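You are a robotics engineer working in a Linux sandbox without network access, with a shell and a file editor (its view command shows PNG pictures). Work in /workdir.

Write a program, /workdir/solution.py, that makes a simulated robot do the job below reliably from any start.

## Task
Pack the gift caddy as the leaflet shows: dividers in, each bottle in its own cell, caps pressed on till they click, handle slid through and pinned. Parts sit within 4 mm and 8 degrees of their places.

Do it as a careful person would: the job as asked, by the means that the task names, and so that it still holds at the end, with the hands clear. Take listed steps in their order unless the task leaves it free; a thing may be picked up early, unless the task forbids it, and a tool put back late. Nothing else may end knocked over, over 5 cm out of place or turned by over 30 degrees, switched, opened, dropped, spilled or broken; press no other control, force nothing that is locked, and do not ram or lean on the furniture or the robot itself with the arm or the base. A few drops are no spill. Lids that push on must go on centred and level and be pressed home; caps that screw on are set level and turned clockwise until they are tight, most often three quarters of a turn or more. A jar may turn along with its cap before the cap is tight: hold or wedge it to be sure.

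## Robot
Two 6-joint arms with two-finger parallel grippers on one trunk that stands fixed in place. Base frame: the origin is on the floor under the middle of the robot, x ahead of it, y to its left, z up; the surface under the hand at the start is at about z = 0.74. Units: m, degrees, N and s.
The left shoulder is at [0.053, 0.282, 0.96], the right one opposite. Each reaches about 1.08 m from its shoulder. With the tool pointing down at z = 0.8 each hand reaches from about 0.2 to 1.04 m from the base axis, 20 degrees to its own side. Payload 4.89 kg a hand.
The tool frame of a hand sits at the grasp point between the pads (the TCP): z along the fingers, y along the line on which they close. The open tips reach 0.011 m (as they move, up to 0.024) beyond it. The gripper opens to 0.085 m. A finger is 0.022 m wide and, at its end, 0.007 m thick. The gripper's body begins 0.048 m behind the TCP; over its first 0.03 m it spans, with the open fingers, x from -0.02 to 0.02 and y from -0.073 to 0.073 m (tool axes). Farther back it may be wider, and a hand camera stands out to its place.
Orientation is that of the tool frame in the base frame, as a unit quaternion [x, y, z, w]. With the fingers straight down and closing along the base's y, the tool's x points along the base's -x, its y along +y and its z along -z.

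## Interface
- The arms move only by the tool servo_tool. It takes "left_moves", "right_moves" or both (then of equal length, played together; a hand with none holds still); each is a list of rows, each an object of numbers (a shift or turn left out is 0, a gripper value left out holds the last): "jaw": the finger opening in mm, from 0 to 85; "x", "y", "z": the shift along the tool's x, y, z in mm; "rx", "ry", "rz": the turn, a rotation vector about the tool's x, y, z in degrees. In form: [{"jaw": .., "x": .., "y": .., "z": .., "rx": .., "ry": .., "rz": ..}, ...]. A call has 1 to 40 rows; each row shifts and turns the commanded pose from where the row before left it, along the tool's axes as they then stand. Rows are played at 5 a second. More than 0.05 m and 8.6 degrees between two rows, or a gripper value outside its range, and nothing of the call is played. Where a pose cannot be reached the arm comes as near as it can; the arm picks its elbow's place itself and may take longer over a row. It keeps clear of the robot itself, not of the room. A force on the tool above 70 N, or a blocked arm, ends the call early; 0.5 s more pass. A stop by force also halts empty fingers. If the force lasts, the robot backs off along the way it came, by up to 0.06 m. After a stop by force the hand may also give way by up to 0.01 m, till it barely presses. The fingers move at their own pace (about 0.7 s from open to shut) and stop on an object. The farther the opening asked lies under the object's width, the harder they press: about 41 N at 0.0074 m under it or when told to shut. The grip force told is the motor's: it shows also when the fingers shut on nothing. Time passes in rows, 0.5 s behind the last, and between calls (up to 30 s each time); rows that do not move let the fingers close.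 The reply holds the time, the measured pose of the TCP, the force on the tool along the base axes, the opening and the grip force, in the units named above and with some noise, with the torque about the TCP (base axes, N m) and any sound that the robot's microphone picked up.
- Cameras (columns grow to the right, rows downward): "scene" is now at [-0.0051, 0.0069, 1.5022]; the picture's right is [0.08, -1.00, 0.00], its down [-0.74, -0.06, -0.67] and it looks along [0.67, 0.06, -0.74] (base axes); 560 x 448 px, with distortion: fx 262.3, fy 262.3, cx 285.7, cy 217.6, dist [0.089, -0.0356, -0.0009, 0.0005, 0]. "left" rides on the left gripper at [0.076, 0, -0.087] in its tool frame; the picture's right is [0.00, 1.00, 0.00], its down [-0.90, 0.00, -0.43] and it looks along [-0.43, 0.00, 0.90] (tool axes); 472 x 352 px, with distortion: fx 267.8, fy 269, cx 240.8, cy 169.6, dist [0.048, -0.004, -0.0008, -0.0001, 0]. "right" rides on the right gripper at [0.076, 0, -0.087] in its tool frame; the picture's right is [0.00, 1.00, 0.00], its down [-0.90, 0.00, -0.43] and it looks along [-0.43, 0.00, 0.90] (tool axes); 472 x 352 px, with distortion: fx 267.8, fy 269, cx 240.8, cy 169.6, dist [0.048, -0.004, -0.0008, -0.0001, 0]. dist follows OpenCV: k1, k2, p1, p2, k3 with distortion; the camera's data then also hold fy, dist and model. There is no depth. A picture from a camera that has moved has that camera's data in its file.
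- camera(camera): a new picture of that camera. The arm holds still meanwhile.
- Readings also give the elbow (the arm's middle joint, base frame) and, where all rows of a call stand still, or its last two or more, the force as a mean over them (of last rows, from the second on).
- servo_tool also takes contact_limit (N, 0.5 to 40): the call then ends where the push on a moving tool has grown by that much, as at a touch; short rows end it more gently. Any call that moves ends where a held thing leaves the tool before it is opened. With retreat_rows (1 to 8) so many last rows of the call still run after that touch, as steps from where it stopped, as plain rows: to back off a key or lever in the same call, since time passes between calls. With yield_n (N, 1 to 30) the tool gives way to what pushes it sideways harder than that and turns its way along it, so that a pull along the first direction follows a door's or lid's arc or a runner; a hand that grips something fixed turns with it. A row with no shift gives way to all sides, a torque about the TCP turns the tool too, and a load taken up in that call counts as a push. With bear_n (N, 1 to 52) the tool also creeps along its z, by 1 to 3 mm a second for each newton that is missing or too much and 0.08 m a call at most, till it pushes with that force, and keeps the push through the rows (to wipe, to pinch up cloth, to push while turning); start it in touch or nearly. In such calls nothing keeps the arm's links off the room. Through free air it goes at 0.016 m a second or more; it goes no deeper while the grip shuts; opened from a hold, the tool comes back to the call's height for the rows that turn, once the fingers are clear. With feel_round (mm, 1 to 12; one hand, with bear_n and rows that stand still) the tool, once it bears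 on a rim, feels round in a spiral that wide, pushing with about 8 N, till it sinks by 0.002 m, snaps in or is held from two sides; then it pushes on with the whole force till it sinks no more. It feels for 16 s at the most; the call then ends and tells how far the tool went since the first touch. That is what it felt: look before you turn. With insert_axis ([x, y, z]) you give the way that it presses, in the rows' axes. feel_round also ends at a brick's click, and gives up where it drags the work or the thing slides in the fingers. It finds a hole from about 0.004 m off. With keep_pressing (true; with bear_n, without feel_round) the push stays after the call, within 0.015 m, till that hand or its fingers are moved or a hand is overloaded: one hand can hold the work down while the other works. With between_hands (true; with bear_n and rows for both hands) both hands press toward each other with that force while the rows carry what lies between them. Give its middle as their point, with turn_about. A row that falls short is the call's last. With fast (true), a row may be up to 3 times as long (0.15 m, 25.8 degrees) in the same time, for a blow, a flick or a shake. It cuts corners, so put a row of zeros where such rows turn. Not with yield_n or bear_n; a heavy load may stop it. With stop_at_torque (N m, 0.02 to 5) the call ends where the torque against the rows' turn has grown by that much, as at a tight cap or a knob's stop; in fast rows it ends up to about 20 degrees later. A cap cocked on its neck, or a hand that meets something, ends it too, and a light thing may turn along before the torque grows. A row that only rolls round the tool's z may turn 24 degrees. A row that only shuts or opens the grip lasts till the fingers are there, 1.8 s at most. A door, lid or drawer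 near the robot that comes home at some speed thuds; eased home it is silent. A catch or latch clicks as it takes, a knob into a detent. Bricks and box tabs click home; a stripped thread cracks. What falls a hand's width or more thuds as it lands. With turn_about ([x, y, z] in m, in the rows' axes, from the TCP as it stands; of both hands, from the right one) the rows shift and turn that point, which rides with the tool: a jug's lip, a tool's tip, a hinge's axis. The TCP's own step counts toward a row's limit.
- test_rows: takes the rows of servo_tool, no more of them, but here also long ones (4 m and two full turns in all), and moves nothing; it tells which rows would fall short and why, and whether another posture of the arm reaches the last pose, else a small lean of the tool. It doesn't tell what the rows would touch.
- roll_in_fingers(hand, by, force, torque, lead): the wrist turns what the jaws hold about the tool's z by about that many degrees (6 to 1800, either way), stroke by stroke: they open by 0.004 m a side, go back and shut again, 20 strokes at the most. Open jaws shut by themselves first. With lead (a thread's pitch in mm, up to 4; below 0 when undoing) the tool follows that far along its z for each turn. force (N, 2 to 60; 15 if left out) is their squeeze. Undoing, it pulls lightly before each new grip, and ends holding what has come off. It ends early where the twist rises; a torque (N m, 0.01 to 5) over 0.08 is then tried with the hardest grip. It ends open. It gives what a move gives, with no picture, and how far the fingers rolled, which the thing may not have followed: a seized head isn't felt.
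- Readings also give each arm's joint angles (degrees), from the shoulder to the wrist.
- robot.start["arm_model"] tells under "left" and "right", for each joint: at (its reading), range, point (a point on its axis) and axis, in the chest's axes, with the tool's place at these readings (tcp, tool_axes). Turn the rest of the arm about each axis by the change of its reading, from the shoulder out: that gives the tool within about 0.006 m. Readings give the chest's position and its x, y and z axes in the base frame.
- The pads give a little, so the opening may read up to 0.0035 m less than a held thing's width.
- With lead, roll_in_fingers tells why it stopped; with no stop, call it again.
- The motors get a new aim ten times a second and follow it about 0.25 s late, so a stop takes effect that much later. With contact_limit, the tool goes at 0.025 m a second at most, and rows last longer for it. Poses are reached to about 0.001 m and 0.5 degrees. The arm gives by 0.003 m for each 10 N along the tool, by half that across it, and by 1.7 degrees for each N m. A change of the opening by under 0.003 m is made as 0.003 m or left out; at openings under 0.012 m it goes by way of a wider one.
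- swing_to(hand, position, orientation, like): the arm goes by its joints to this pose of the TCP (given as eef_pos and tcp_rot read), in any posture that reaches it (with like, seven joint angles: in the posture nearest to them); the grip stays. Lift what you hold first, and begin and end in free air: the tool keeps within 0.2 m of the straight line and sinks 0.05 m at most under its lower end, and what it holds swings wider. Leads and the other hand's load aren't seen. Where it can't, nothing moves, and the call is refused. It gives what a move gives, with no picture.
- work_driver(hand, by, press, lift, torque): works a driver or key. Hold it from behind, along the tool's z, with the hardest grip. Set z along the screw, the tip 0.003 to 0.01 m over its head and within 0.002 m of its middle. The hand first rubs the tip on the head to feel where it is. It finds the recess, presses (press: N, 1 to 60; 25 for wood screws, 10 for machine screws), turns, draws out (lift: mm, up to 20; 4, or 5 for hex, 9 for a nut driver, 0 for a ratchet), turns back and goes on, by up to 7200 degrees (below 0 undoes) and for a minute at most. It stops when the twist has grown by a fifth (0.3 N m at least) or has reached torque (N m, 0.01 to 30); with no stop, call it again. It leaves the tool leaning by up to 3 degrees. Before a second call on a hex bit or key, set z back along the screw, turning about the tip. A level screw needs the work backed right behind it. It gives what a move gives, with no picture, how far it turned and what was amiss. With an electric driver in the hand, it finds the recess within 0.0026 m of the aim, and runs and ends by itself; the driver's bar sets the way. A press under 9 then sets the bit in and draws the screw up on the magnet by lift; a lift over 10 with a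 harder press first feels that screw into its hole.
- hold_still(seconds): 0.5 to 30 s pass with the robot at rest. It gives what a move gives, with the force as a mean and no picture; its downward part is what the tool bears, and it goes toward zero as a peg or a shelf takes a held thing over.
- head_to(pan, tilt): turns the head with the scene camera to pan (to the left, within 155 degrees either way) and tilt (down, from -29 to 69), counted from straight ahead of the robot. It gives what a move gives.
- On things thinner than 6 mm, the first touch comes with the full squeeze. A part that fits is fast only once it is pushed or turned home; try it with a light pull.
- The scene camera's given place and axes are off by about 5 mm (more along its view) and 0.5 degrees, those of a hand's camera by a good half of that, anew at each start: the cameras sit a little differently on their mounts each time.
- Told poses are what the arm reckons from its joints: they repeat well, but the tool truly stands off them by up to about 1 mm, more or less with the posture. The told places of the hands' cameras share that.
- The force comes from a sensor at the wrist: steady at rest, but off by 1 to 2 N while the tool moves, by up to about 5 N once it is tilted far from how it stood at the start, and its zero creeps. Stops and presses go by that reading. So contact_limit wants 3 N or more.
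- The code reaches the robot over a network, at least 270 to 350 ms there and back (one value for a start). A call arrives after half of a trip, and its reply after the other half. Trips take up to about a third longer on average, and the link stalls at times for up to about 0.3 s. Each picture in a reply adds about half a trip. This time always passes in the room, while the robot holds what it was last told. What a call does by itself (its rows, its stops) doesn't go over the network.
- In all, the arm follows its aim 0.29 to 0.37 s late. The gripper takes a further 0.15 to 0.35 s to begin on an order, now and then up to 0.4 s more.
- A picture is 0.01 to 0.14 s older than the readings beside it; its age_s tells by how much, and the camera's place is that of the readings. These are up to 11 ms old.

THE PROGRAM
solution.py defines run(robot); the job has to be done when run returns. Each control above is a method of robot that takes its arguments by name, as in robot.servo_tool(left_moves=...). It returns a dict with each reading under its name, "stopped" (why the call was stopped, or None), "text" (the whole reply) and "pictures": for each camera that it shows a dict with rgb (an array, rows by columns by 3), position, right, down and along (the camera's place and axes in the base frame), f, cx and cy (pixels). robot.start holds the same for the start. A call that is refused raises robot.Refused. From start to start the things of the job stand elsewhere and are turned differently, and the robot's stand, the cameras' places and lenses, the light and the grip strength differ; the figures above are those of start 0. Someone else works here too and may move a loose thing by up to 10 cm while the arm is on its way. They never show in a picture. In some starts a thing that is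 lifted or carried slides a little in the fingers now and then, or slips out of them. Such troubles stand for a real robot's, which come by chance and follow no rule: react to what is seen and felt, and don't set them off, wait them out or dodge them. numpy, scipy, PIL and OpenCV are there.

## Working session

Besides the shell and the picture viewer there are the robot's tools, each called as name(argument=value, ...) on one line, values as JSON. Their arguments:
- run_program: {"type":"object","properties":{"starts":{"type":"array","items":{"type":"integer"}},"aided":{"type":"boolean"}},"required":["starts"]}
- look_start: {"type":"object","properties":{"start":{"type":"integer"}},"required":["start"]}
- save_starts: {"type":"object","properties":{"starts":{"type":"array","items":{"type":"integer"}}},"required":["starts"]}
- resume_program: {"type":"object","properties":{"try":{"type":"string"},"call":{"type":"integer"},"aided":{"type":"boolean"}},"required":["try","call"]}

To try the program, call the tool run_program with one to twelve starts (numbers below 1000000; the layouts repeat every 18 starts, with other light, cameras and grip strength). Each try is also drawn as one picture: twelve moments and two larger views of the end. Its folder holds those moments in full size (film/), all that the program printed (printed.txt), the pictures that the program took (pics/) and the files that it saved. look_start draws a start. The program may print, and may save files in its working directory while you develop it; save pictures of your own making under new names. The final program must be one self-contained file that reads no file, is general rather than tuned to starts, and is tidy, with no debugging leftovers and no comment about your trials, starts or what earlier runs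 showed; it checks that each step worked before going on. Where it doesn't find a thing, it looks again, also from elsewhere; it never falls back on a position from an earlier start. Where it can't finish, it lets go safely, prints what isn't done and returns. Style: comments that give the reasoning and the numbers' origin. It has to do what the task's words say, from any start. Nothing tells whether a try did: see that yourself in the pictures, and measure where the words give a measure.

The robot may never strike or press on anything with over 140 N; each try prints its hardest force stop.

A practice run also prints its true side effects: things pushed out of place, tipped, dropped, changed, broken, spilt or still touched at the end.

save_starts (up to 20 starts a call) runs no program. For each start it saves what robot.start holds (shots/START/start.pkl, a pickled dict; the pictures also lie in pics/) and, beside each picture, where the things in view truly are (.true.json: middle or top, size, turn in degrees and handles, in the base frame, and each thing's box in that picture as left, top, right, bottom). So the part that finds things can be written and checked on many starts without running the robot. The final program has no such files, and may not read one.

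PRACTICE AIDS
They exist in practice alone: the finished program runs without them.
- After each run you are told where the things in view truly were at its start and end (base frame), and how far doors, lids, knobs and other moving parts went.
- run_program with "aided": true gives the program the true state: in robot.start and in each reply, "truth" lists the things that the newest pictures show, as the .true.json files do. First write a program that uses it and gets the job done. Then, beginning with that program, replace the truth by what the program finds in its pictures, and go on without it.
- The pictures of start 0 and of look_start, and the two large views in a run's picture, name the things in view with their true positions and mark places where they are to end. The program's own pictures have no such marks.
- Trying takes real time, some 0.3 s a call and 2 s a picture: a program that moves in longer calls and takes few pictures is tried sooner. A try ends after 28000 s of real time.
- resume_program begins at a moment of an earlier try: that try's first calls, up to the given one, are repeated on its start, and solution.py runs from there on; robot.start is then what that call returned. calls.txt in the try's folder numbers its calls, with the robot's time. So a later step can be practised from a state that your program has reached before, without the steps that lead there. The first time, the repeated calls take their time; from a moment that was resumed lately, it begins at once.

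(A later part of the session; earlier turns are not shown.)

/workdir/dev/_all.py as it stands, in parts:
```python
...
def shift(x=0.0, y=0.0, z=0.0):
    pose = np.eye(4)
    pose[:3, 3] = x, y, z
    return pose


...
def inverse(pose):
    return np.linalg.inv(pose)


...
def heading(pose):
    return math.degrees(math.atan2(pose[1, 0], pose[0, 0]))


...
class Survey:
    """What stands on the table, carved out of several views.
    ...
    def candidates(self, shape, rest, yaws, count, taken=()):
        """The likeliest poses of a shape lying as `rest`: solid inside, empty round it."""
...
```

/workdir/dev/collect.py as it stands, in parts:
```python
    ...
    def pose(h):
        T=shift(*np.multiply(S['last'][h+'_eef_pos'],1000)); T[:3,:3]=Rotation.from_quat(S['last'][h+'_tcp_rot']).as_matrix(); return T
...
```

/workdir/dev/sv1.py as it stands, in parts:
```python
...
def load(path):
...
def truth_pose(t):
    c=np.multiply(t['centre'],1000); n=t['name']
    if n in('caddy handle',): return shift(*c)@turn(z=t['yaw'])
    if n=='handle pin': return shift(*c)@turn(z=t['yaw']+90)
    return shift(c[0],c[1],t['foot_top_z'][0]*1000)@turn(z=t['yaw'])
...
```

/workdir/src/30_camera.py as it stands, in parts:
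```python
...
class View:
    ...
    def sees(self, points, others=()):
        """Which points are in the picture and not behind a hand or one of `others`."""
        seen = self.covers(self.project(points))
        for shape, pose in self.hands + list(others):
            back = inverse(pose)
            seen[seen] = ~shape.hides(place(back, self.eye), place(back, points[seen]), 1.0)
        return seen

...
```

```bash
cd /workdir && cat src/25_shapes.py src/30_camera.py
```

```text
# ---------------------------------------------------------------------------
# Shapes.  The sizes were measured on close-up pictures of the parts.
# ---------------------------------------------------------------------------

class Shape:
    """A body made of convex solids, each given by its corners."""

    def __init__(self, *solids, spacing=2.0):
        self.solids = [np.array(corners, float) for corners in solids]
        self.hulls = [ConvexHull(corners) for corners in self.solids]
        self.planes = [np.unique(hull.equations.round(6), axis=0) for hull in self.hulls]
        self.spacing = spacing

    def distance(self, points, skip=None):
        """How far points lie outside the body (a little too short near its corners)."""
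        return np.min([(points @ planes[:, :3].T + planes[:, 3]).max(1)
                       for k, planes in enumerate(self.planes) if k != skip]
                      + [np.full(len(points), np.inf)], axis=0)

    def hides(self, eye, points, margin):
        """Which points lie behind the body, grown by `margin`, as seen from `eye`."""
        hidden = np.zeros(len(points), bool)
        for planes in self.planes:
            height = planes[:, :3] @ eye + planes[:, 3] - margin
            slope = (points - eye) @ planes[:, :3].T
            crossing = -height / np.where(slope == 0.0, 1e-9, slope)
            enters = np.where(slope < 0.0, crossing, 0.0).max(1)
            leaves = np.where(slope >= 0.0, crossing, 1.0).min(1)
            hidden |= np.maximum(enters, 0.0) < np.minimum(leaves, 1.0)
        return hidden

    def edges(self):
        """Points along the edges: place, direction and the two faces' normals."""
        found = []
        for k, hull in enumerate(self.hulls):
            rows = []
            for face, (corners, neighbours) in enumerate(zip(hull.simplices, hull.neighbors)):
                for corner, other in enumerate(neighbours):
                    first, second = hull.equations[[face, other], :3]
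                    if other > face and first @ second < 1.0 - 1e-6:
                        a, b = hull.points[np.delete(corners, corner)]
                        count = math.ceil(np.linalg.norm(b - a) / self.spacing)
                        rows += [(a + (b - a) * (i + 0.5) / count, unit(b - a), first, second)
                                 for i in range(count)]
            rows = np.array(rows)
            # Where two solids join there is no edge to be seen.
            found.append(rows[self.distance(rows[:, 0], skip=k) > 0.2])
        return np.concatenate(found)

    def skin(self):
        """Points some 6 mm apart on the body, for measuring clearance."""
        points = np.concatenate(self.solids + [self.edges[:, 0]])
        low, high = points.min(0), points.max(0)
        grid = np.stack(np.meshgrid(*[np.linspace(a, b, int((b - a) / 8.0) + 2)
                                      for a, b in zip(low, high)]), -1).reshape(-1, 3)
        points = np.r_[points, grid[np.abs(self.distance(grid) + 2.0) < 2.1]]
        return points[np.unique(np.round(points / 6.0), axis=0, return_index=True)[1]]


def box(xs, ys, zs):
    return list(itertools.product(xs, ys, zs))


def slab(outline, axis, span):
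    """A flat outline, drawn out along `axis` (0, 1 or 2) over `span`."""
    return [np.insert(np.array(corner, float), axis, end) for corner in outline for end in span]


def lathe(*profile, sides=48):
    """A round solid about z through these (radius, z) pairs."""
    angles = np.linspace(0.0, 2.0 * np.pi, sides, endpoint=False)
    return [(r * np.cos(a), r * np.sin(a), z) for r, z in profile for a in angles]


def mirrored(outline):
    return [(side * u, v) for u, v in outline for side in (-1, 1)]


# The caddy stands on its origin, with the gables along x and the label on -y.
FLOOR, RIM, GABLE_IN, GABLE_OUT, GABLE_TOP, HOLE = 8.0, 58.0, 68.0, 78.0, 170.0, 152.0
CADDY = Shape(
    box((-68, 68), (-44.5, 44.5), (0, FLOOR)),
    *[box((-68, 68), (side * 44.5, side * 50.5), (0, RIM)) for side in (-1, 1)],
    *[slab(outline, 0, (end * GABLE_IN, end * GABLE_OUT)) for end in (-1, 1) for outline in (
        mirrored([(50.5, 0), (50.5, 66), (20, 143.4)]),
        itertools.product((8.6, 20), (143.4, 160.6)),
        itertools.product((-8.6, -20), (143.4, 160.6)),
        mirrored([(20, 160.6), (20, 162), (17.5, 167), (12, GABLE_TOP)]))],
    spacing=3.0)

# Dividers stand on their origin and run along x.
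DIVIDER_HEIGHT = 50.0
LONG_DIVIDER = Shape(
    box((-67, 67), (-2, 2), (0, 25)),
    *[box(xs, (-2, 2), (25, DIVIDER_HEIGHT)) for xs in ((-67, -25.5), (-20.5, 20.5), (25.5, 67))],
    spacing=1.5)
SHORT_DIVIDER = Shape(
    box((-44, 44), (-2, 2), (25, DIVIDER_HEIGHT)),
    *[box(xs, (-2, 2), (0, 25)) for xs in ((-44, -2.5), (2.5, 44))],
    spacing=1.5)

# The rack lies along x; its dividers stand 35 mm apart, the long one on +y.
RACK = Shape(box((-95, 95), (-60, 60), (0, 18)), spacing=4.0)

BOTTLE_HEIGHT = 124.0
BOTTLE = Shape(lathe((18.5, 0), (20, 2), (20, 74), (19.3, 78), (9, 100)),
               lathe((9, 100), (9, BOTTLE_HEIGHT)))
CAP_HEIGHT = 20.0
CAP = Shape(lathe((12.5, 0), (12.5, CAP_HEIGHT)), spacing=1.5)

# The handle's origin is its middle; its tip points along +x.
HANDLE = Shape(box((-100, -77), (-16, 16), (-8, 8)),
               box((-77, 92), (-8, 8), (-8, 8)) + box((100,), (-4.5, 4.5), (-4.5, 4.5)))
PIN_HOLE = 84.5

# The pin's origin is its middle; its tip points along +x.
PIN = Shape(*[place(turn(y=90.0), lathe(*profile, sides=32)) for profile in (
    ((9, -26), (9, -11)), ((5, -11), (5, 4)), ((3, 4), (3, 22), (1.2, 26)))], spacing=1.0)


def reach_of_tips(jaw):
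    """How far the fingertips reach past the TCP: 11 mm open, on 57 mm long links."""
    return 11.0 + math.sqrt(57.0 ** 2 - (jaw / 2 - 5.0) ** 2) - math.sqrt(57.0 ** 2 - 37.5 ** 2)


def pad(jaw, side):
    tip = reach_of_tips(jaw)
    corner = [(7.5 + 3.5 * math.cos(a), tip - 3.5 + 3.5 * math.sin(a)) for a in np.linspace(0, np.pi / 2, 4)]
    return slab(mirrored(corner + [(11, tip - 37.5)]), 1, (side * jaw / 2, side * (jaw / 2 + 7.0)))


@functools.lru_cache(maxsize=None)
def fingers(jaw):
    """The moving parts of a hand at this opening, in its tool frame."""
    half, tip = jaw / 2.0, reach_of_tips(jaw)
    knuckle = 63.0 + min(jaw, 60.0) / 6.0
    solids = []
    for side in (-1, 1):
        link = [(half, tip - 38), (half + 15, tip - 38), (half + 33, tip - 46),
                (knuckle, -62), (knuckle, -80), (8, -85)]
        solids += [pad(jaw, side),
                   box((-8, 8), (side * (half + 7), side * (half + 13.5)), (tip - 38, tip - 6)),
                   [(x, side * y, z) for y, z in link for x in np.array([-1, 1]) * (14 if z > -40 else 19.5)]]
    return solids


@functools.lru_cache(maxsize=None)
def hand_shape(jaw):
    """A whole hand: fingers, palm, wrist, camera, its bracket and the box opposite."""
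    return Shape(*fingers(jaw),
                 slab(mirrored([(12, -48), (42, -82), (38, -105)]), 0, (-19.5, 19.5)),
                 lathe((38, -100), (38, -195), sides=12),
                 lathe((58, -195), (58, -300), sides=12),
                 slab([(62, -94), (82, -84), (100, -102), (78, -120)], 1, (-16, 16)),
                 slab([(36, -112), (36, -130), (72, -104), (72, -116)], 1, (-8, 8)),
                 box((-57, -28), (-18, 18), (-125, -83)), spacing=6.0)


# ---------------------------------------------------------------------------
# Pictures
# ---------------------------------------------------------------------------

TABLE_COLOUR = np.array([120.0, 142.0, 160.0])  # the table's blue under neutral light
GAMMA = 2.2


def ramp(values, zero, one):
    return np.clip((values - zero) / (one - zero), 0.0, 1.0)


def sample(image, pixels):
    """Values of an image at these pixels, which may have any leading shape."""
    flat = pixels.reshape(-1, 2).astype(np.float32)
    padded = np.resize(flat, (-(-len(flat) // 1024), 1024, 2))
    values = cv2.remap(image, padded, None, cv2.INTER_LINEAR, borderMode=cv2.BORDER_REPLICATE)
    return values.reshape(-1, *image.shape[2:])[:len(flat)].reshape(pixels.shape[:-1] + image.shape[2:])


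def told_pose(picture):
    pose = shift(*np.multiply(picture["position"], 1000.0))
    axes = np.transpose([picture["right"], picture["down"], picture["along"]])
    pose[:3, :3] = Rotation.from_matrix(axes).as_matrix()
    return pose


class View:
    """One picture, taken from `pose`.  `hands` lists the (shape, pose) of the hands."""

    def __init__(self, picture, pose, gains=(1.0, 1.0, 1.0), hands=()):
        self.rgb = picture["rgb"]
        self.colour = (self.rgb * np.array(gains)).astype(np.float32)
        self.light = (self.colour / 255.0) ** GAMMA
        self.pose = pose
        self.hands = list(hands)
        self.matrix = np.array([[picture["f"], 0.0, picture["cx"]],
                                [0.0, picture.get("fy", picture["f"]), picture["cy"]],
                                [0.0, 0.0, 1.0]])
        self.dist = np.array(picture.get("dist", np.zeros(5)), float)

    @property
    def eye(self):
        return self.pose[:3, 3]

    def project(self, points):
        """Pixels of base-frame points; those behind the camera go far outside."""
        local = (np.asarray(points, float) - self.eye) @ self.pose[:3, :3]
        depth = np.maximum(local[..., 2], 1.0)
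        x, y = local[..., 0] / depth, local[..., 1] / depth
        k1, k2, p1, p2, k3 = self.dist
        r2 = np.minimum(x * x + y * y, 2.0)
        gain = 1.0 + r2 * (k1 + r2 * (k2 + r2 * k3))
        u = x * gain + 2 * p1 * x * y + p2 * (r2 + 2 * x * x)
        v = y * gain + 2 * p2 * x * y + p1 * (r2 + 2 * y * y)
        pixels = np.stack([u, v], -1) * self.matrix[[0, 1], [0, 1]] + self.matrix[:2, 2]
        return np.where(local[..., 2:] > 1.0, np.clip(pixels, -2e3, 2e3), -2e3)

    def covers(self, pixels, border=3.0):
        size = np.array(self.rgb.shape[1::-1]) - 1.0
        return ((pixels > border) & (pixels < size - border)).all(-1)

    def sees(self, points, others=()):
        """Which points are in the picture and not behind a hand or one of `others`."""
        seen = self.covers(self.project(points))
        for shape, pose in self.hands + list(others):
            back = inverse(pose)
            seen[seen] = ~shape.hides(place(back, self.eye), place(back, points[seen]), 1.0)
        return seen

    def table(self):
        """For each pixel, from 0 to 1, how much it looks like the table, lit or shaded."""
        logs = np.log((cv2.GaussianBlur(self.colour, (0, 0), 0.7) + 2.0) / TABLE_COLOUR)
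        red, green, blue = np.moveaxis(logs, -1, 0)
        # The bare table stays within -0.1 and +0.15 of its mean blueness; white
        # paper lies at -0.29 and the vinegar's blue label beyond +0.8.
        return (ramp(blue - red, -0.21, -0.13) * ramp(blue - red, 0.55, 0.35)
                * ramp(np.abs(green - (red + blue) / 2), 0.14, 0.08)
                * ramp(green, -1.15, -0.85)).astype(np.float32)

    def clear(self):
        """1 for each pixel that no hand covers, else 0."""
        mask = np.ones(self.rgb.shape[:2], np.float32)
        for shape, pose in self.hands:
            for corners in shape.solids:
                pixels = self.project(place(pose, corners))
                pixels = pixels[np.abs(pixels).max(1) < 2e3]
                if len(pixels) > 2 and self.covers(pixels, -60.0).any():
                    cv2.fillConvexPoly(mask, cv2.convexHull(np.rint(pixels).astype(np.int32)), 0.0)
        return cv2.erode(mask, np.ones((5, 5)))


def white_balance(views):
    """Gains for red, green and blue that give the table its known colour."""
    spots = np.array(box(range(550, 900, 10), range(-300, 500, 10), (TABLE,)))
    colours = []
    for view in views:
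        pixels = view.project(spots)
        colours.append(sample(view.rgb, pixels[view.covers(pixels)]))
    colours = np.concatenate(colours).astype(float)
    colours = colours[colours.sum(1) > 200.0]
    # The table is the bluest thing that covers much of this patch.
    blueness = colours[:, 2] / (colours[:, 0] + 1.0)
    return TABLE_COLOUR / np.median(colours[blueness > 0.85 * np.percentile(blueness, 75)], axis=0)


class Outline:
    """The edges of a shape that a view should show, and the picture across them."""

    STEP = 0.25  # pixels between the samples across an edge

    def __init__(self, shape, pose, view, others, reach):
        points, along, first, second = np.moveaxis(shape.edges, 1, 0)
        eye = place(inverse(pose), view.eye)
        sight = unit(eye - points)
        facing = np.array([(first * sight).sum(1), (second * sight).sum(1)])
        rim = (facing.min(0) <= 0.0) & (facing.max(0) > 0.0)
        crease = (facing.min(0) > 0.1) & ((first * second).sum(1) < 0.6)
        keep = np.flatnonzero(rim | crease)
        keep = keep[~shape.hides(eye, points[keep] + 0.5 * sight[keep], -0.05)]
        keep = keep[view.sees(place(pose, points[keep]), others)]
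        self.view, self.points, self.rim = view, points[keep], rim[keep]
        self.pixels = view.project(place(pose, self.points))
        tangent = unit(view.project(place(pose, self.points + 0.1 * along[keep])) - self.pixels)
        outward = view.project(place(pose, self.points + 0.1 * (first + second)[keep])) - self.pixels
        self.normal = tangent[:, ::-1] * (1.0, -1.0)
        self.normal *= np.where((self.normal * outward).sum(1) < 0.0, -1.0, 1.0)[:, None]
        # Pixels that each edge point moves outward per mm or degree of the pose.
        self.slopes = np.transpose([self.moved(pose @ nudge(0.01 * step)) * 100.0 for step in np.eye(6)])
        if len(keep):
            self._read(tangent, reach)

    def moved(self, pose):
        return ((self.view.project(place(pose, self.points)) - self.pixels) * self.normal).sum(1)

    def _read(self, tangent, reach):
        self.offsets = np.arange(-reach, reach + self.STEP / 2, self.STEP)
        across = self.pixels[:, None] + self.offsets[:, None] * self.normal[:, None]
        # The lens blurs light, not pixel values: in light an edge is steepest
        # at its true place, however soft the picture is.
        light = np.mean([sample(self.view.light, across + side * tangent[:, None])
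                         for side in (-0.8, 0.0, 0.8)], axis=0)
        change = ndimage.gaussian_filter1d(light, 0.7 / self.STEP, axis=1, order=1, mode="nearest")
        self.contrast = np.linalg.norm(change, axis=2) / self.STEP
        levels = 255.0 * self.contrast / (GAMMA * (light.mean(2) + 0.003) ** (1.0 - 1.0 / GAMMA))
        # No part has the table's colour, so the table can only lie outside a rim.
        inside = sample(self.view.table, across - 2.0 * self.normal[:, None])
        outside = sample(self.view.table, across + 2.0 * self.normal[:, None])
        fits = (1.0 - inside) * np.where(self.rim[:, None], 0.7 + 0.3 * outside, 0.7 * (1.0 - outside))
        middle = self.contrast[:, 1:-1]
        peak = np.pad((middle > self.contrast[:, :-2]) & (middle >= self.contrast[:, 2:]), ((0, 0), (1, 1)))
        # Grain and wood figure change by up to 3 levels a pixel, edges by 8 and more.
        self.strength = peak * fits * ramp(levels, 2.0, 12.0)

    def nearest(self, expected, within):
        """Where the picture's best edge near `expected` lies, and how sure it is."""
        score = self.strength * np.exp(-0.5 * ((self.offsets - expected[:, None]) / within) ** 2)
        rows, best = np.arange(len(score)), np.clip(score.argmax(1), 1, len(self.offsets) - 2)
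        a, b, c = (self.contrast[rows, best + k] for k in (-1, 0, 1))
        vertex = np.clip(0.5 * (a - c) / np.minimum(a - 2.0 * b + c, -1e-6), -0.5, 0.5)
        return self.offsets[best] + vertex * self.STEP, self.strength[rows, best]


class Fit:
    """A shape laid onto its edges in one or more views.

    `slack` tells how far each of the pose's six numbers, in the shape's own
    axes, may be off (0: it is known).  `share` is the part of the expected
    edges that were found, `count` their number, `spread` the doubt that remains.
    """

    def __init__(self, shape, pose, views, slack, others=()):
        self.pose, self.share, self.count = pose, 0.0, 0
        self.slack = np.array(slack, float)
        self.spread = self.slack.copy()
        self.outlines = []
        for searching in (True, False, False):
            outlines = [Outline(shape, self.pose, view, others, 40.0 if searching else 5.0) for view in views]
            self.outlines = [outline for outline in outlines if len(outline.points)]
            if sum(len(outline.points) for outline in self.outlines) < 12:
                self.share, self.count = 0.0, 0
                return
            slopes = np.concatenate([outline.slopes for outline in self.outlines]) * self.slack
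            step = self._search(slopes) if searching else self._refine(slopes, inverse(pose) @ self.pose)
            self.pose = self.pose @ nudge(step * self.slack)

    def _search(self, slopes):
        """Try poses all over the slack, then ever closer round the best one."""
        strength = np.concatenate([outline.strength for outline in self.outlines])
        some = np.linspace(0, len(slopes) - 1, min(len(slopes), 400)).astype(int)
        slopes, strength = slopes[some], strength[some]
        free = np.count_nonzero(self.slack)
        trials = np.random.default_rng(0).uniform(-1.0, 1.0, (2500, 6)) * (self.slack > 0)
        best, span, middle = np.zeros(6), 1.0, strength.shape[1] // 2
        for _ in range(4):
            pitch = span * np.sqrt((slopes ** 2).sum(1).mean()) / len(trials) ** (1.0 / free)
            width = max(0.7, pitch) / Outline.STEP
            soft = ndimage.gaussian_filter1d(strength, width, axis=1, mode="constant") * width * 2.5
            steps = np.clip(np.r_[[best], best + span * trials], -1.0, 1.0)
            columns = np.clip(np.rint(steps @ slopes.T / Outline.STEP).astype(int) + middle, 0, 2 * middle)
            best = steps[np.minimum(soft, 1.0)[np.arange(len(some)), columns].sum(1).argmax()]
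            span *= 0.45
        return best

    def _refine(self, slopes, gone):
        """Least squares on the nearest edges; stray ones lose their weight."""
        gone = np.r_[gone[:3, 3], rotvec(gone)] / np.maximum(self.slack, 1e-9) * (self.slack > 0)
        step = np.zeros(6)
        for within in (1.5, 1.0, 0.7, 0.7):
            found, sure = np.concatenate([
                outline.nearest(outline.slopes @ (step * self.slack), within)
                for outline in self.outlines], axis=1)
            miss = found - slopes @ step
            weight = sure * np.maximum(1.0 - (miss / (2.0 * within)) ** 2, 0.0) ** 2
            # What the picture leaves open stays near the first guess.
            normal = slopes.T @ (weight[:, None] * slopes) + np.eye(6)
            step = np.linalg.solve(normal, slopes.T @ (weight * found) - gone)
        self.hits = (np.abs(found - slopes @ step) < 1.0) & (sure > 0.1)
        self.share, self.count = self.hits.mean(), int(self.hits.sum())
        self.spread = np.sqrt(np.diag(np.linalg.inv(normal))) * self.slack
        return step


def find_mount(pictures, told):
    """Where a hand camera truly sits in its tool frame, from pictures with the jaws open.

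    The told place is some millimetres off.  The fingers are the one thing that
    stands still in these pictures, so their mean shows them on a smooth ground.
    """
    edges = []
    for side in (-1, 1):
        for a, b in (((-10.75, 42.55, -23), (-10.75, 42.55, 5)),    # the rubber's far edge
                     ((-7, 42.55, 11), (6.5, 42.55, 11)),           # its tip
                     ((11, 44.3, -25), (11, 44.3, 5)),              # between rubber and grey plate
                     ((11, 49.3, -25), (11, 49.3, -4)),             # the plate's back
                     ((11, 44.8, -26.2), (11, 48.6, -26.2))):       # and its root
            a, b = np.multiply((a, b), (1, side, 1))
            edges += [(point, unit(b - a), (0.6, 0, -0.8), (-0.6, 0, 0.8))
                      for point in np.linspace(a, b, int(np.linalg.norm(b - a)) + 2)]
    marks = Shape()
    marks.edges = np.array(edges)
    view = View(dict(pictures[0], rgb=np.mean([picture["rgb"] for picture in pictures], axis=0)), told)
    view.table = np.zeros(view.rgb.shape[:2], np.float32)
    fit = Fit(marks, np.eye(4), [view], (10, 10, 10, 1.5, 1.5, 1.5))
    if fit.share < 0.8:
        raise Failed("a hand camera does not see its own fingers")
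    return inverse(fit.pose) @ told
```

```bash
cd /workdir && cat src/40_survey.py dev/lib.py dev/sv1.py dev/collect.py; nproc; free -g
```

```text
# ---------------------------------------------------------------------------
# Finding the things on the table
# ---------------------------------------------------------------------------

class Survey:
    """What stands on the table, carved out of several views.

    A spot is empty if the bare table is seen through it from somewhere.  What no
    view carves away is solid, or was not seen.
    """

    CELL = 3.0
    CORNER = np.array([330.0, -540.0])  # the mapped patch covers what the hands can reach
    SIZE = (280, 430)
    LEVELS = (3.0, 9.0, 45.0, 110.0, 160.0)

    def __init__(self, views):
        self.views = views
        self.spots = self.CORNER + self.CELL * np.moveaxis(np.indices(self.SIZE), 0, -1)
        self.solid = {}
        for level in self.LEVELS:
            points = np.dstack([self.spots, np.full(self.SIZE, TABLE + level)])
            empty = np.zeros(self.SIZE, np.float32)
            for view in views:
                pixels = view.project(points)
                # Eroded, so that a blue glint on a bottle does not bore through it.
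                bare = cv2.erode(view.table * view.clear, np.ones((2, 2)))
                empty += sample(bare, pixels + 0.5) * view.covers(pixels)
            self.solid[level] = ramp(empty, min(1.6, 0.4 * len(views)), 0.3).astype(np.float32)

    def cells(self, points):
        index = np.rint((np.asarray(points)[..., :2] - self.CORNER) / self.CELL).astype(int)
        return tuple(np.moveaxis(np.clip(index, 0, np.array(self.SIZE) - 1), -1, 0))

    def candidates(self, shape, rest, yaws, count, taken=()):
        """The likeliest poses of a shape lying as `rest`: solid inside, empty round it."""
        corners = place(rest, np.concatenate(shape.solids))
        half = int(np.hypot(*corners[:, :2].T).max() / self.CELL) + 6
        patch = self.CELL * (np.moveaxis(np.indices((2 * half + 1,) * 2), 0, -1) - half)
        masks = []
        for level in self.LEVELS:
            points = np.dstack([patch, np.full(patch.shape[:2], level)]).reshape(-1, 3)
            distance = shape.distance(place(inverse(rest), points)).reshape(patch.shape[:2])
            inside = ndimage.binary_fill_holes(distance < 0.0)
            if inside.any():
                masks.append((level, inside, ~inside & (distance > 3.0) & (distance < 12.0)))
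        best, best_yaw = np.full(self.SIZE, -1.0), np.zeros(self.SIZE)
        for yaw in yaws:
            spin = cv2.getRotationMatrix2D((half, half), yaw, 1.0)
            score = 0.0
            for level, inside, ring in masks:
                kernel = (inside / inside.sum() - ring / ring.sum()).astype(np.float32)
                score += cv2.filter2D(self.solid[level], -1, cv2.warpAffine(kernel, spin, kernel.shape))
            best_yaw[score / len(masks) > best] = yaw
            best = np.maximum(best, score / len(masks))
        for other, pose in taken:
            near = np.linalg.norm(self.spots - pose[:2, 3], axis=-1) < 130.0
            points = np.c_[self.spots[near], np.full(near.sum(), TABLE + 4.0)]
            best[near] = np.where(other.distance(place(inverse(pose), points)) < 3.0, -1.0, best[near])
        peaks = np.argwhere((best == ndimage.maximum_filter(best, 7)) & (best > 0.25))
        peaks = sorted(map(tuple, peaks), key=lambda cell: -best[cell])[:count]
        return [(best[cell], on_table(*self.spots[cell], best_yaw[cell]) @ rest) for cell in peaks]

import glob,pickle,sys,time
src=''.join(open(f).read() for f in sorted(glob.glob('/workdir/src/*.py')))
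open('/workdir/dev/_all.py','w').write(src)
sys.path.insert(0,'/workdir/dev')
from _all import *
from PIL import Image, ImageDraw
np.set_printoptions(suppress=True,linewidth=200,precision=2)
def tcp_of(r,h):
    T=shift(*np.multiply(r[h+'_eef_pos'],1000)); T[:3,:3]=Rotation.from_quat(r[h+'_tcp_rot']).as_matrix(); return T
def six(T): return np.r_[T[:3,3],rotvec(T)]
def tile(ims,out,cols):
    ims=[Image.fromarray(i) if isinstance(i,np.ndarray) else i for i in ims]
    rows=[ims[i:i+cols] for i in range(0,len(ims),cols)]
    W=Image.new('RGB',(max(sum(i.width+3 for i in r) for r in rows),sum(max(i.height for i in r)+3 for r in rows)))
    y=0
    for r in rows:
        x=0
        for i in r: W.paste(i,(x,y)); x+=i.width+3
        y+=max(i.height for i in r)+3
    W.save(out)
def draw_fit(f,s=3,pad=14,size=None,vi=0):
    o=f.outlines[vi]; n0=sum(len(q.points) for q in f.outlines[:vi]); hits=f.hits[n0:n0+len(o.points)]
    uv=o.view.project(place(f.pose,o.points)); h,w=o.view.rgb.shape[:2]
    x0,y0=np.maximum(uv.min(0)-pad,0).astype(int); x1,y1=np.minimum(uv.max(0)+pad,(w,h)).astype(int)
    if size: s=min(size[0]/(x1-x0),size[1]/(y1-y0))
    im=Image.fromarray(o.view.rgb[y0:y1,x0:x1]).resize((int((x1-x0)*s),int((y1-y0)*s)),Image.BICUBIC); d=ImageDraw.Draw(im)
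    for (u,v),k in zip((uv-(x0,y0)+.5)*s,hits): d.rectangle([u-.7,v-.7,u+.7,v+.7],fill=(0,255,0) if k else (255,0,0))
    d.text((2,2),f'{f.share:.2f} {f.count}',fill=(255,255,0))
    return im
from lib import *
def load(path):
    log=pickle.load(open(path+'/log.pkl','rb')); st=log[0][2]; out=[]; cal={}
    for h in ('left','right'):
        told=inverse(Kinematics(st,h).tool)@told_pose(st['pictures'][h])
        L=[r['pictures'][h] for t,c,r in log if c==h and t in('start','survey')]
        m=find_mount(L,told); g=white_balance([View(p,told_pose(p)) for p in L]); cal[h]=told,m,g
    for t,h,r in log:
        if h=='scene': continue
        told,m,g=cal[h]; p=r['pictures'][h]; T=told_pose(p)@inverse(told)
        out.append((t,h,View(p,T@m,g,[(hand_shape(85),T)]),r))
    return out,cal,st
def truth_pose(t):
    c=np.multiply(t['centre'],1000); n=t['name']
    if n in('caddy handle',): return shift(*c)@turn(z=t['yaw'])
    if n=='handle pin': return shift(*c)@turn(z=t['yaw']+90)
    return shift(c[0],c[1],t['foot_top_z'][0]*1000)@turn(z=t['yaw'])
if __name__=='__main__':
    ims=[]
    for s in (0,1,3,5,7,11):
        t0=time.time(); L,cal,st=load(f'runs/006_start{s}'); t1=time.time()
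        S=Survey([v for t,h,v,r in L if t in('start','survey')]); t2=time.time()
        print(s,[six(cal[h][0]) for h in cal],round(t1-t0,1),round(t2-t1,1))
        ims.append(cv2.resize((np.dstack([S.solid[9],S.solid[45],S.solid[110]])[::-1,::-1]*255).astype(np.uint8),None,fx=1.4,fy=1.4))
    tile(ims,'pics/a.png',3)
import pickle
def line(a,b,roll_extra=0,step=60,ang=15):
    sw,ro=swing_and_roll(a,b); ro+=roll_extra
    n=max(1,math.ceil(max(np.linalg.norm(b[:3,3]-a[:3,3])/step,math.hypot(np.linalg.norm(sw),ro)/ang)))
    out=[]
    for i in range(1,n+1):
        s=i/n; T=turn(*(sw*s))@a@turn(z=ro*s); T[:3,3]=a[:3,3]+(b[:3,3]-a[:3,3])*s; out.append(T)
    return out
def run(robot):
    S={'last':robot.start}; log=[('start',c,robot.start) for c in ('scene','left','right')]
    K={h:Kinematics(robot.start,h) for h in ('left','right')}
    def pose(h):
        T=shift(*np.multiply(S['last'][h+'_eef_pos'],1000)); T[:3,:3]=Rotation.from_quat(S['last'][h+'_tcp_rot']).as_matrix(); return T
    cmd={h:pose(h) for h in K}
    def go(**g):
        rows={}
        for h,Ts in g.items():
            a=cmd[h]; ps=[]
            q=np.array(S['last'][h+'_joint angles'])[K[h].used]
            for T in (Ts if isinstance(Ts,list) else [Ts]):
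                for extra in (0,-360,360):
                    L=line(a,T,extra); qq=q
                    for P in L:
                        qq=K[h].solve(P,qq) if qq is not None else None
                    if qq is not None and K[h].margin(qq)>0: break
                else:
                    print('unreachable',h,np.round(T[:3,3])); return False
                q=qq; ps+=L+[T]; a=T
            rows[h+'_moves']=rows_through(cmd[h],ps)
        for h,Ts in g.items(): cmd[h]=Ts[-1] if isinstance(Ts,list) else Ts
        n=max(map(len,rows.values()))
        for r in rows.values(): r+=[{}]*(n-len(r))
        S['last']=robot.servo_tool(fast=True,**rows)
        for h in g:
            e=inverse(cmd[h])@pose(h)
            if gap(cmd[h],pose(h))[0]>1.2 or S['last']['stopped']: print(h,np.round(e[:3,3],1),np.round(rotvec(e),2),S['last']['stopped'])
        return True
    def pic(h,tag):
        r=robot.camera(camera=h); log.append((tag,h,dict(S['last'],pictures=r['pictures'],truth=r.get('truth'),cmd=cmd.get(h))))
    V=[((600,330,1100),0,20),((600,330,1100),90,0),((740,330,1090),90,25),((780,300,1090),0,-5),((700,330,1090),-90,20),((620,300,1080),-70,-20)]
    for (x,y,z),a,l in V:
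        go(left=shift(x,y,z)@pointing_down(a,l),right=shift(x,150-y,z)@pointing_down(-a,l))
        pic('left','survey'); pic('right','survey')
    park={'left':shift(450,520,1080)@pointing_down(0),'right':shift(450,-450,1080)@pointing_down(0)}
    go(**park); pic('scene','survey')
    th={}
    for t in robot.start['truth']: th.setdefault(t['name'],[]).append(t)
    def hover(h,name,z,yaws,lean=0,k=0):
        t=th[name][k]; x,y=np.multiply(t['centre'][:2],1000)
        Ts=[shift(x,y,TABLE+z)@pointing_down(a(t['yaw']),lean) for a in yaws]
        T=max(Ts,key=K[h].ease)
        if K[h].ease(T)<0: print('no reach',name); return
        up=cmd[h].copy(); up[2,3]=max(up[2,3],1000); over=T.copy(); over[2,3]=1000
        if go(**{h:[up,over,T]}): pic(h,name)
    hover('left','long divider',130,[lambda a:a,lambda a:a+180])
    hover('left','short divider',130,[lambda a:a+180],lean=40)
    hover('left','caddy handle',170,[lambda a:a,lambda a:a+180])
    hover('left','handle pin',200,[lambda a:0])
    if th['gift caddy'][0]['centre'][1]>0: hover('left','gift caddy',230,[lambda a:a+90,lambda a:a-90])
    up=cmd['left'].copy(); up[2,3]=1030; go(left=[up,park['left']])
    hover('right','gift caddy',230,[lambda a:a,lambda a:a+180])
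    for n in th:
        if 'blue' in n or 'white' in n: hover('right',n,200,[lambda a:0])
    hover('right','gift cap',200,[lambda a:0])
    pic('right','again')
    for r in ([{}],[{'x':0.3}],[{'x':0.3}],[{'x':0.3}],[{}]):
        S['last']=robot.servo_tool(right_moves=r); e=inverse(cmd['right'])@pose('right'); print(np.round(e[:3,3],2),np.round(rotvec(e),2))
    pickle.dump(log,open('log.pkl','wb'))
2
               total        used        free      shared  buff/cache   available
Mem:               3           0           3           0           0           3
Swap:              0           0           0
```

```bash
cd /workdir && ls runs/006_start0 runs/006_start0/pics | head -50; cat runs/006_start0/calls.txt | head -8; python3 -c "
import pickle
log=pickle.load(open('runs/006_start0/log.pkl','rb'))
st=log[0][2]
for t in st['truth']: print(t)
print(st['text'][:1500])
"
```

```text
runs/006_start0:
calls.txt
film
film.png
log.pkl
pics
printed.txt
solution.py

runs/006_start0/pics:
000_left.json
000_left.png
000_right.json
000_right.png
000_scene.json
000_scene.png
002_left.json
002_left.png
003_right.json
003_right.png
006_left.json
006_left.png
007_right.json
007_right.png
009_left.json
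009_left.png
010_right.json
010_right.png
013_left.json
013_left.png
014_right.json
014_right.png
016_left.json
016_left.png
017_right.json
017_right.png
020_left.json
020_left.png
021_right.json
021_right.png
023_scene.json
023_scene.png
025_left.json
025_left.png
028_left.json
028_left.png
030_left.json
030_left.png
033_left.json
033_left.png
1 1.7 s servo_tool
2 2.0 s camera
3 2.5 s camera
4 5.2 s servo_tool
5 5.5 s camera
6 6.0 s camera
7 7.9 s servo_tool
8 8.2 s camera
{'name': 'gift caddy', 'centre': [0.805, 0.104, 0.825], 'size': [0.156, 0.101, 0.17], 'yaw': 179.0, 'tilt': 0, 'foot_top_z': [0.74, 0.91]}
{'name': 'long divider', 'centre': [0.625, 0.433, 0.771], 'size': [0.134, 0.004, 0.05], 'yaw': -91.0, 'tilt': 0, 'foot_top_z': [0.746, 0.796]}
{'name': 'short divider', 'centre': [0.59, 0.433, 0.771], 'size': [0.088, 0.004, 0.05], 'yaw': -91.0, 'tilt': 0, 'foot_top_z': [0.746, 0.796]}
{'name': 'short divider', 'centre': [0.555, 0.434, 0.771], 'size': [0.088, 0.004, 0.05], 'yaw': -91.0, 'tilt': 0, 'foot_top_z': [0.746, 0.796]}
{'name': 'purple soy miniature', 'centre': [0.541, -0.069, 0.802], 'size': [0.04, 0.04, 0.124], 'yaw': 170.0, 'tilt': 0, 'foot_top_z': [0.74, 0.864]}
{'name': 'red chilli oil miniature', 'centre': [0.619, -0.166, 0.802], 'size': [0.04, 0.04, 0.124], 'yaw': -137.0, 'tilt': 0, 'foot_top_z': [0.74, 0.864]}
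{'name': 'yellow sesame oil miniature', 'centre': [0.731, 0.012, 0.802], 'size': [0.04, 0.04, 0.124], 'yaw': 165.0, 'tilt': 0, 'foot_top_z': [0.74, 0.864]}
{'name': 'blue vinegar miniature', 'centre': [0.628, -0.237, 0.802], 'size': [0.04, 0.04, 0.124], 'yaw': -30.0, 'tilt': 0, 'foot_top_z': [0.74, 0.864]}
{'name': 'green pepper oil miniature', 'centre': [0.804, 0.227, 0.802], 'size': [0.04, 0.04, 0.124], 'yaw': -35.0, 'tilt': 0, 'foot_top_z': [0.74, 0.864]}
{'name': 'white rice wine miniature', 'centre': [0.821, -0.098, 0.802], 'size': [0.04, 0.04, 0.124], 'yaw': -56.0, 'tilt': 0, 'foot_top_z': [0.74, 0.864]}
{'name': 'caddy handle', 'centre': [0.76, 0.488, 0.748], 'size': [0.2, 0.032, 0.016], 'yaw': 148.0, 'tilt': 0, 'foot_top_z': [0.74, 0.756]}
{'name': 'handle pin', 'centre': [0.776, 0.348, 0.749], 'size': [0.018, 0.018, 0.052], 'yaw': -5.0, 'tilt': 90, 'foot_top_z': [0.74, 0.758]}
{'name': 'gift cap', 'centre': [0.729, -0.101, 0.75], 'size': [0.025, 0.025, 0.02], 'yaw': 22.0, 'tilt': 0, 'foot_top_z': [0.74, 0.76]}
{'name': 'gift cap', 'centre': [0.622, 0.162, 0.75], 'size': [0.025, 0.025, 0.02], 'yaw': -115.0, 'tilt': 0, 'foot_top_z': [0.74, 0.76]}
{'name': 'gift cap', 'centre': [0.6, 0.071, 0.75], 'size': [0.025, 0.025, 0.02], 'yaw': -154.0, 'tilt': 0, 'foot_top_z': [0.74, 0.76]}
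{'name': 'gift cap', 'centre': [0.651, -0.002, 0.75], 'size': [0.025, 0.025, 0.02], 'yaw': -7.0, 'tilt': 0, 'foot_top_z': [0.74, 0.76]}
t: 0.0
left_eef_pos: [0.4943, 0.265, 1.0775]
left_tcp_rot: [0.0, 1.0, 0.0, 0.0]
left_wrist_force: [0.0, 0.0, 0.0]
left_wrist_torque: [0.0, 0.0, 0.0]
left_grip_width: 0.0852
left_gripper_force: 0.0
left_joint angles: [2.8, -6.2, 0.0, 105.5, 99.3, 90.0, 2.8]
left_elbow: [0.014, 0.4149, 1.383]
right_eef_pos: [0.5391, -0.153, 1.0805]
right_tcp_rot: [0.001, 1.0, 0.0, 0.0]
right_wrist_force: [0.0, 0.0, 0.0]
right_wrist_torque: [0.0, 0.0, 0.0]
right_grip_width: 0.0852
right_gripper_force: 0.1
right_joint angles: [15.0, 6.0, 0.0, 92.8, 98.9, 90.0, 15.0]
right_elbow: [0.1009, -0.402, 1.383]
chest position: [0.0001, 0.0002, 0.96]
chest axes: [[1.0, 0.0, 0.0], [0.0, 1.0, 0.0], [0.0, 0.0, 1.0]]
head pan, tilt: [4.9, 48.0]
```

View /workdir/start0/pics/000_scene.png

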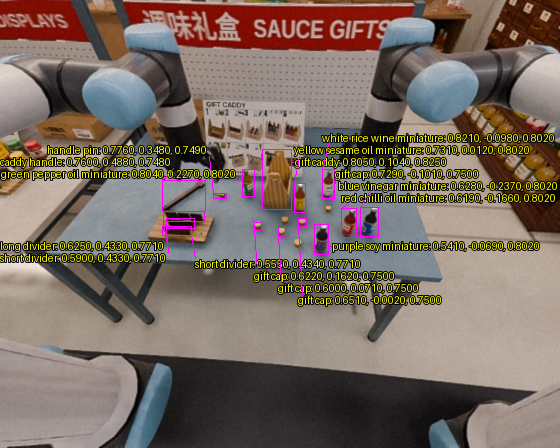

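```bash
cd /workdir && cat > dev/sv2.py <<'E'
from sv1 import *
I=np.eye(4)
for s in (0,1,3,5,7,11):
    L,cal,st=load(f'runs/006_start{s}')
    V=[v for t,h,v,r in L if t in('start','survey')]
    S=Survey(V); th=st['truth']; taken=[]
    print('start',s)
    for nm,shape,rest,yaws,n,slack in (('gift caddy',CADDY,I,range(0,180,6),1,(8,8,0,0,0,6)),
        ('long divider',RACK,I,range(0,180,6),1,(10,10,0,0,0,6)),
        ('miniature',BOTTLE,I,[0],6,(8,8,0,0,0,0)),
        ('caddy handle',HANDLE,shift(z=8),range(0,360,4),1,(12,6,0,0,0,4)),
        ('gift cap',CAP,I,[0],6,(6,6,0,0,0,0)),
        ('handle pin',PIN,shift(z=9),range(0,360,12),1,(8,6,0,0,0,12))):
        t0=time.time(); C=S.candidates(shape,rest,yaws,n+2,taken); t1=time.time(); out=[]
        for sc,P in C:
            vs=sorted([v for v in V if v.sees(P[None,:3,3],taken)[0]],key=lambda v:np.linalg.norm(v.eye-P[:3,3]))[:5]
            f=Fit(shape,P,vs,slack,taken)
            T=min([truth_pose(t) for t in th if nm in t['name']],key=lambda T:np.linalg.norm(T[:2,3]-f.pose[:2,3]))
            e=inverse(T)@f.pose
            out.append((f.share,f.pose,f'[{sc:.2f} {f.share:.2f} {np.round(e[:2,3],1)} {heading(e) if len(yaws)>1 else 0:.0f}]'))
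        print(' ',nm,round(t1-t0,1),round(time.time()-t1,1),' '.join(o[2] for o in out))
        taken+=[(shape,o[1]) for o in sorted(out,key=lambda o:-o[0])[:n]]
E
python3 dev/sv2.py
```

```text
start 0
  gift caddy 1.6 0.0 [0.42 0.00 [ 1.1 -4. ] -5] [0.39 0.00 [33.7 17.6] -95] [0.33 0.00 [ 229.2 -354.1] -89]
  long divider 0.8 0.0 [0.78 0.00 [  7.6 -33.9] -179] [0.77 0.00 [-13.4 -34.2] -179] [0.53 0.00 [973.9 -44. ] -179]
  miniature 0.1 0.1 [0.96 0.00 [ 0.  -1.4] 0] [0.84 0.00 [0.6 4.4] 0] [0.78 0.00 [ 1.5 -2.8] 0] [0.78 0.00 [3.6 0.1] 0] [0.65 0.00 [-1.  -0.3] 0] [0.56 0.00 [-2.4  2.1] 0] [0.38 0.00 [-102.3  193.2] 0] [0.33 0.00 [ -2.3 223. ] 0]
  caddy handle 2.2 0.1 [0.87 0.00 [-1.2 -1.9] 0] [0.51 0.00 [-473.1  255.1] -148] [0.44 0.00 [-225.4   45.5] 120]
  gift cap 0.1 0.1 [0.98 0.00 [0.7 1.9] 0] [0.97 0.00 [-0.8  1.8] 0] [0.97 0.00 [-0.2  2. ] 0] [0.97 0.00 [-0.4 -0.9] 0] [0.96 0.00 [70.3 34.7] 0] [0.95 0.00 [-45.   30.9] 0] [0.73 0.00 [-223.2   66.9] 0] [0.51 0.00 [-338.9 -139.3] 0]
  handle pin 0.6 0.1 [0.94 0.00 [ 3.1 -0.7] -1] [0.81 0.00 [-342.8  200.9] 35] [0.81 0.00 [-279.1   92. ] -13]
start 1
  gift caddy 1.6 0.9 [0.49 0.91 [1.  0.6] 0] [0.37 0.30 [ 328.3 -444.6] -73] [0.36 0.33 [ 32.1 -13.1] -76]
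  long divider 0.8 0.6 [0.77 0.58 [  5.  -33.7] 180] [0.75 0.42 [-26.6 -33.4] 180] [0.53 0.48 [1024.4 -116.9] 169]
  miniature 0.1 1.4 [0.95 0.84 [ 1.2 -0.3] 0] [0.88 0.80 [-1.4  0.7] 0] [0.85 0.77 [ 0.5 -1.2] 0] [0.66 0.80 [-1.4 -0.4] 0] [0.61 0.00 [-2.3  2.2] 0] [0.59 0.57 [-0.4 -0.5] 0] [0.37 0.58 [  5.6 -28.5] 0] [0.36 0.19 [262.6 128.7] 0]
  caddy handle 2.2 1.0 [0.65 0.97 [-0.9  1.4] -0] [0.44 0.58 [-460.4   91.3] -35] [0.42 0.55 [-287.2  -28.4] 146]
  gift cap 0.1 1.6 [0.99 0.99 [0.1 0.9] 0] [0.98 0.83 [ 1.2 -0.1] 0] [0.97 0.93 [-108.1   23.9] 0] [0.95 0.96 [ 0.5 -1.2] 0] [0.95 0.94 [  -8.1 -107.1] 0] [0.95 1.00 [-1.4  0.3] 0] [0.75 0.35 [   5.2 -320.5] 0] [0.58 0.00 [172.6 -84.3] 0]
  handle pin 0.6 0.4 [0.93 0.80 [ 1.1 -0. ] 0] [0.80 0.00 [505.9 465.9] 80] [0.80 0.00 [626.2 547.9] 56]
start 3
  gift caddy 1.5 0.0 [0.61 0.00 [-1.  -0.2] 179] [0.37 0.00 [-180.1 -148.1] 113] [0.36 0.00 [-194.9 -181.5] -157]
  long divider 0.5 0.0 [0.77 0.00 [  6.1 -34. ] 180] [0.76 0.00 [-15.7 -35.5] 180] [0.55 0.00 [441.8 284.4] 78]
  miniature 0.0 0.1 [0.94 0.00 [-0.9  1.1] 0] [0.93 0.00 [-1.1 -1.7] 0] [0.88 0.00 [-0.3 -1. ] 0] [0.79 0.00 [-0.9  1.1] 0] [0.77 0.00 [3.2 2.5] 0] [0.70 0.00 [-1.1 -0.9] 0] [0.39 0.00 [ 354.7 -277.2] 0] [0.38 0.00 [-17.8  92.7] 0]
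  caddy handle 1.4 0.0 [0.94 0.00 [-2.7 -1.6] -1] [0.47 0.00 [383.1 367.6] 103] [0.45 0.00 [319.3 257.4] -161]
  gift cap 0.1 0.1 [0.98 0.00 [-1.3  1.5] 0] [0.97 0.00 [-0.8 -2.7] 0] [0.97 0.00 [ 2.2 -0.3] 0] [0.92 0.00 [-1.6 -1.3] 0] [0.90 0.00 [ -46.4 -103.2] 0] [0.85 0.00 [-101.3  145.7] 0] [0.71 0.00 [-132.2 -330.9] 0] [0.48 0.00 [-300.  -547.9] 0]
  handle pin 0.4 0.0 [0.96 0.00 [-0.1  1. ] 4] [0.79 0.00 [ 129.  -468.1] 112] [0.79 0.00 [  89.2 -458.9] 76]
start 5
  gift caddy 1.0 0.9 [0.67 0.93 [-0.4  0.7] 180] [0.36 0.30 [ -68.3 -226.7] -126] [0.36 0.40 [-32.6   0.8] 180]
  long divider 0.8 0.6 [0.74 0.48 [  5.6 -32.5] -180] [0.73 0.55 [ -4.6 -36.2] -180] [0.67 0.47 [256.9 508.6] -81]
  miniature 0.1 1.5 [0.88 0.83 [-0.9  0.7] 0] [0.83 0.86 [-0.8  1.3] 0] [0.82 1.00 [2.6 0. ] 0] [0.81 0.81 [-0.9  0. ] 0] [0.64 0.92 [1.6 3.6] 0] [0.62 0.00 [3.5 2.8] 0] [0.41 0.14 [ 257.7 -101.5] 0] [0.40 0.19 [  48.8 -283.8] 0]
  caddy handle 2.2 0.9 [0.96 0.97 [ 2.  -0.3] 0] [0.49 0.31 [475.3  -6.6] -131] [0.49 0.37 [492.3  13.8] 49]
  gift cap 0.1 1.0 [0.98 0.00 [179.  -63.2] 0] [0.97 0.00 [ 1. -0.] 0] [0.95 0.96 [-1.4  0.2] 0] [0.94 0.98 [1.2 0.6] 0] [0.94 0.89 [-1.  -0.9] 0] [0.93 0.93 [-164.     3.2] 0] [0.79 0.40 [216.6  -9.2] 0] [0.64 0.00 [  87.6 -193.6] 0]
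  handle pin 0.6 0.3 [0.91 0.84 [-1.8 -2.2] -178] [0.82 0.00 [-538.5 -535.7] 76] [0.81 0.00 [-536.2 -557.5] -68]
start 7
  gift caddy 1.6 1.2 [0.47 0.94 [0.5 1.4] -180] [0.36 0.31 [35.7 -1.7] 7] [0.33 0.32 [76.2  3.3] 4]
  long divider 0.8 0.4 [0.77 0.73 [  4.5 -36. ] 179] [0.77 0.68 [ -8.4 -36.1] 179] [0.60 0.54 [178.4 474.1] -76]
  miniature 0.1 1.8 [0.91 0.88 [-0.   0.4] 0] [0.86 0.84 [-0.1 -0.1] 0] [0.75 0.85 [1.4 0.7] 0] [0.75 0.82 [-1.1 -0.6] 0] [0.74 0.82 [ 0.7 -0.5] 0] [0.64 0.54 [-0.   0.2] 0] [0.39 0.43 [  4.8 -70.9] 0] [0.39 0.56 [210.9 236.1] 0]
  caddy handle 2.2 0.7 [0.97 0.92 [ 1.1 -0.4] -0] [0.50 0.43 [376.3 387.9] -77] [0.46 0.65 [300.2 283.6] -167]
  gift cap 0.1 1.7 [0.99 0.83 [-88.7 118.1] 0] [0.97 0.98 [  76.2 -104.5] 0] [0.95 0.94 [-0.4  0.3] 0] [0.95 0.94 [-0.3  0.2] 0] [0.94 0.00 [-1.  0.] 0] [0.93 0.95 [-0.   0.5] 0] [0.79 0.50 [-294.2 -255.6] 0] [0.76 0.36 [-10.9 163.8] 0]
  handle pin 0.6 0.4 [0.85 0.00 [ 7.  -0.1] 5] [0.82 0.30 [-599.7  354.8] -84] [0.80 0.00 [-428.6  313.5] 29]
start 11
  gift caddy 1.6 1.3 [0.53 0.94 [-0.2  0.4] -179] [0.39 0.45 [-27.8  27.9] 90] [0.33 0.37 [25.8 27.3] 93]
  long divider 0.8 0.7 [0.76 0.52 [ -5.8 -32.8] -180] [0.76 0.52 [  4.6 -32.7] -180] [0.51 0.61 [-144.2  344.3] -136]
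  miniature 0.1 2.2 [0.90 0.75 [-1.3  0.1] 0] [0.90 0.70 [-1.3  0.3] 0] [0.85 0.77 [ 0.4 -0.3] 0] [0.84 0.52 [-1.7 -1.6] 0] [0.83 0.79 [-0.7 -0.6] 0] [0.68 0.55 [-2.   1.1] 0] [0.39 0.25 [211.5 153.2] 0] [0.36 0.30 [  48.4 -134. ] 0]
  caddy handle 2.3 1.2 [0.94 0.96 [ 1.3 -1.2] 1] [0.52 0.60 [-139.7  240.8] 152] [0.52 0.51 [-187.3  152.2] -28]
  gift cap 0.1 2.2 [0.99 0.77 [62.5 19.9] 0] [0.99 0.75 [-0.4 -2.2] 0] [0.96 0.82 [-0.1  1.5] 0] [0.96 0.81 [ 1.7 -1.5] 0] [0.95 0.82 [ 1.5 -0.3] 0] [0.82 0.85 [-229.9  147.4] 0] [0.71 0.41 [155.5  73.3] 0] [0.53 0.51 [-86.5 167.9] 0]
  handle pin 0.6 0.7 [0.96 0.80 [ 1.  -1.5] 3] [0.81 0.15 [-129.  154.] -111] [0.80 0.11 [-159.5 -156.2] -11]
```

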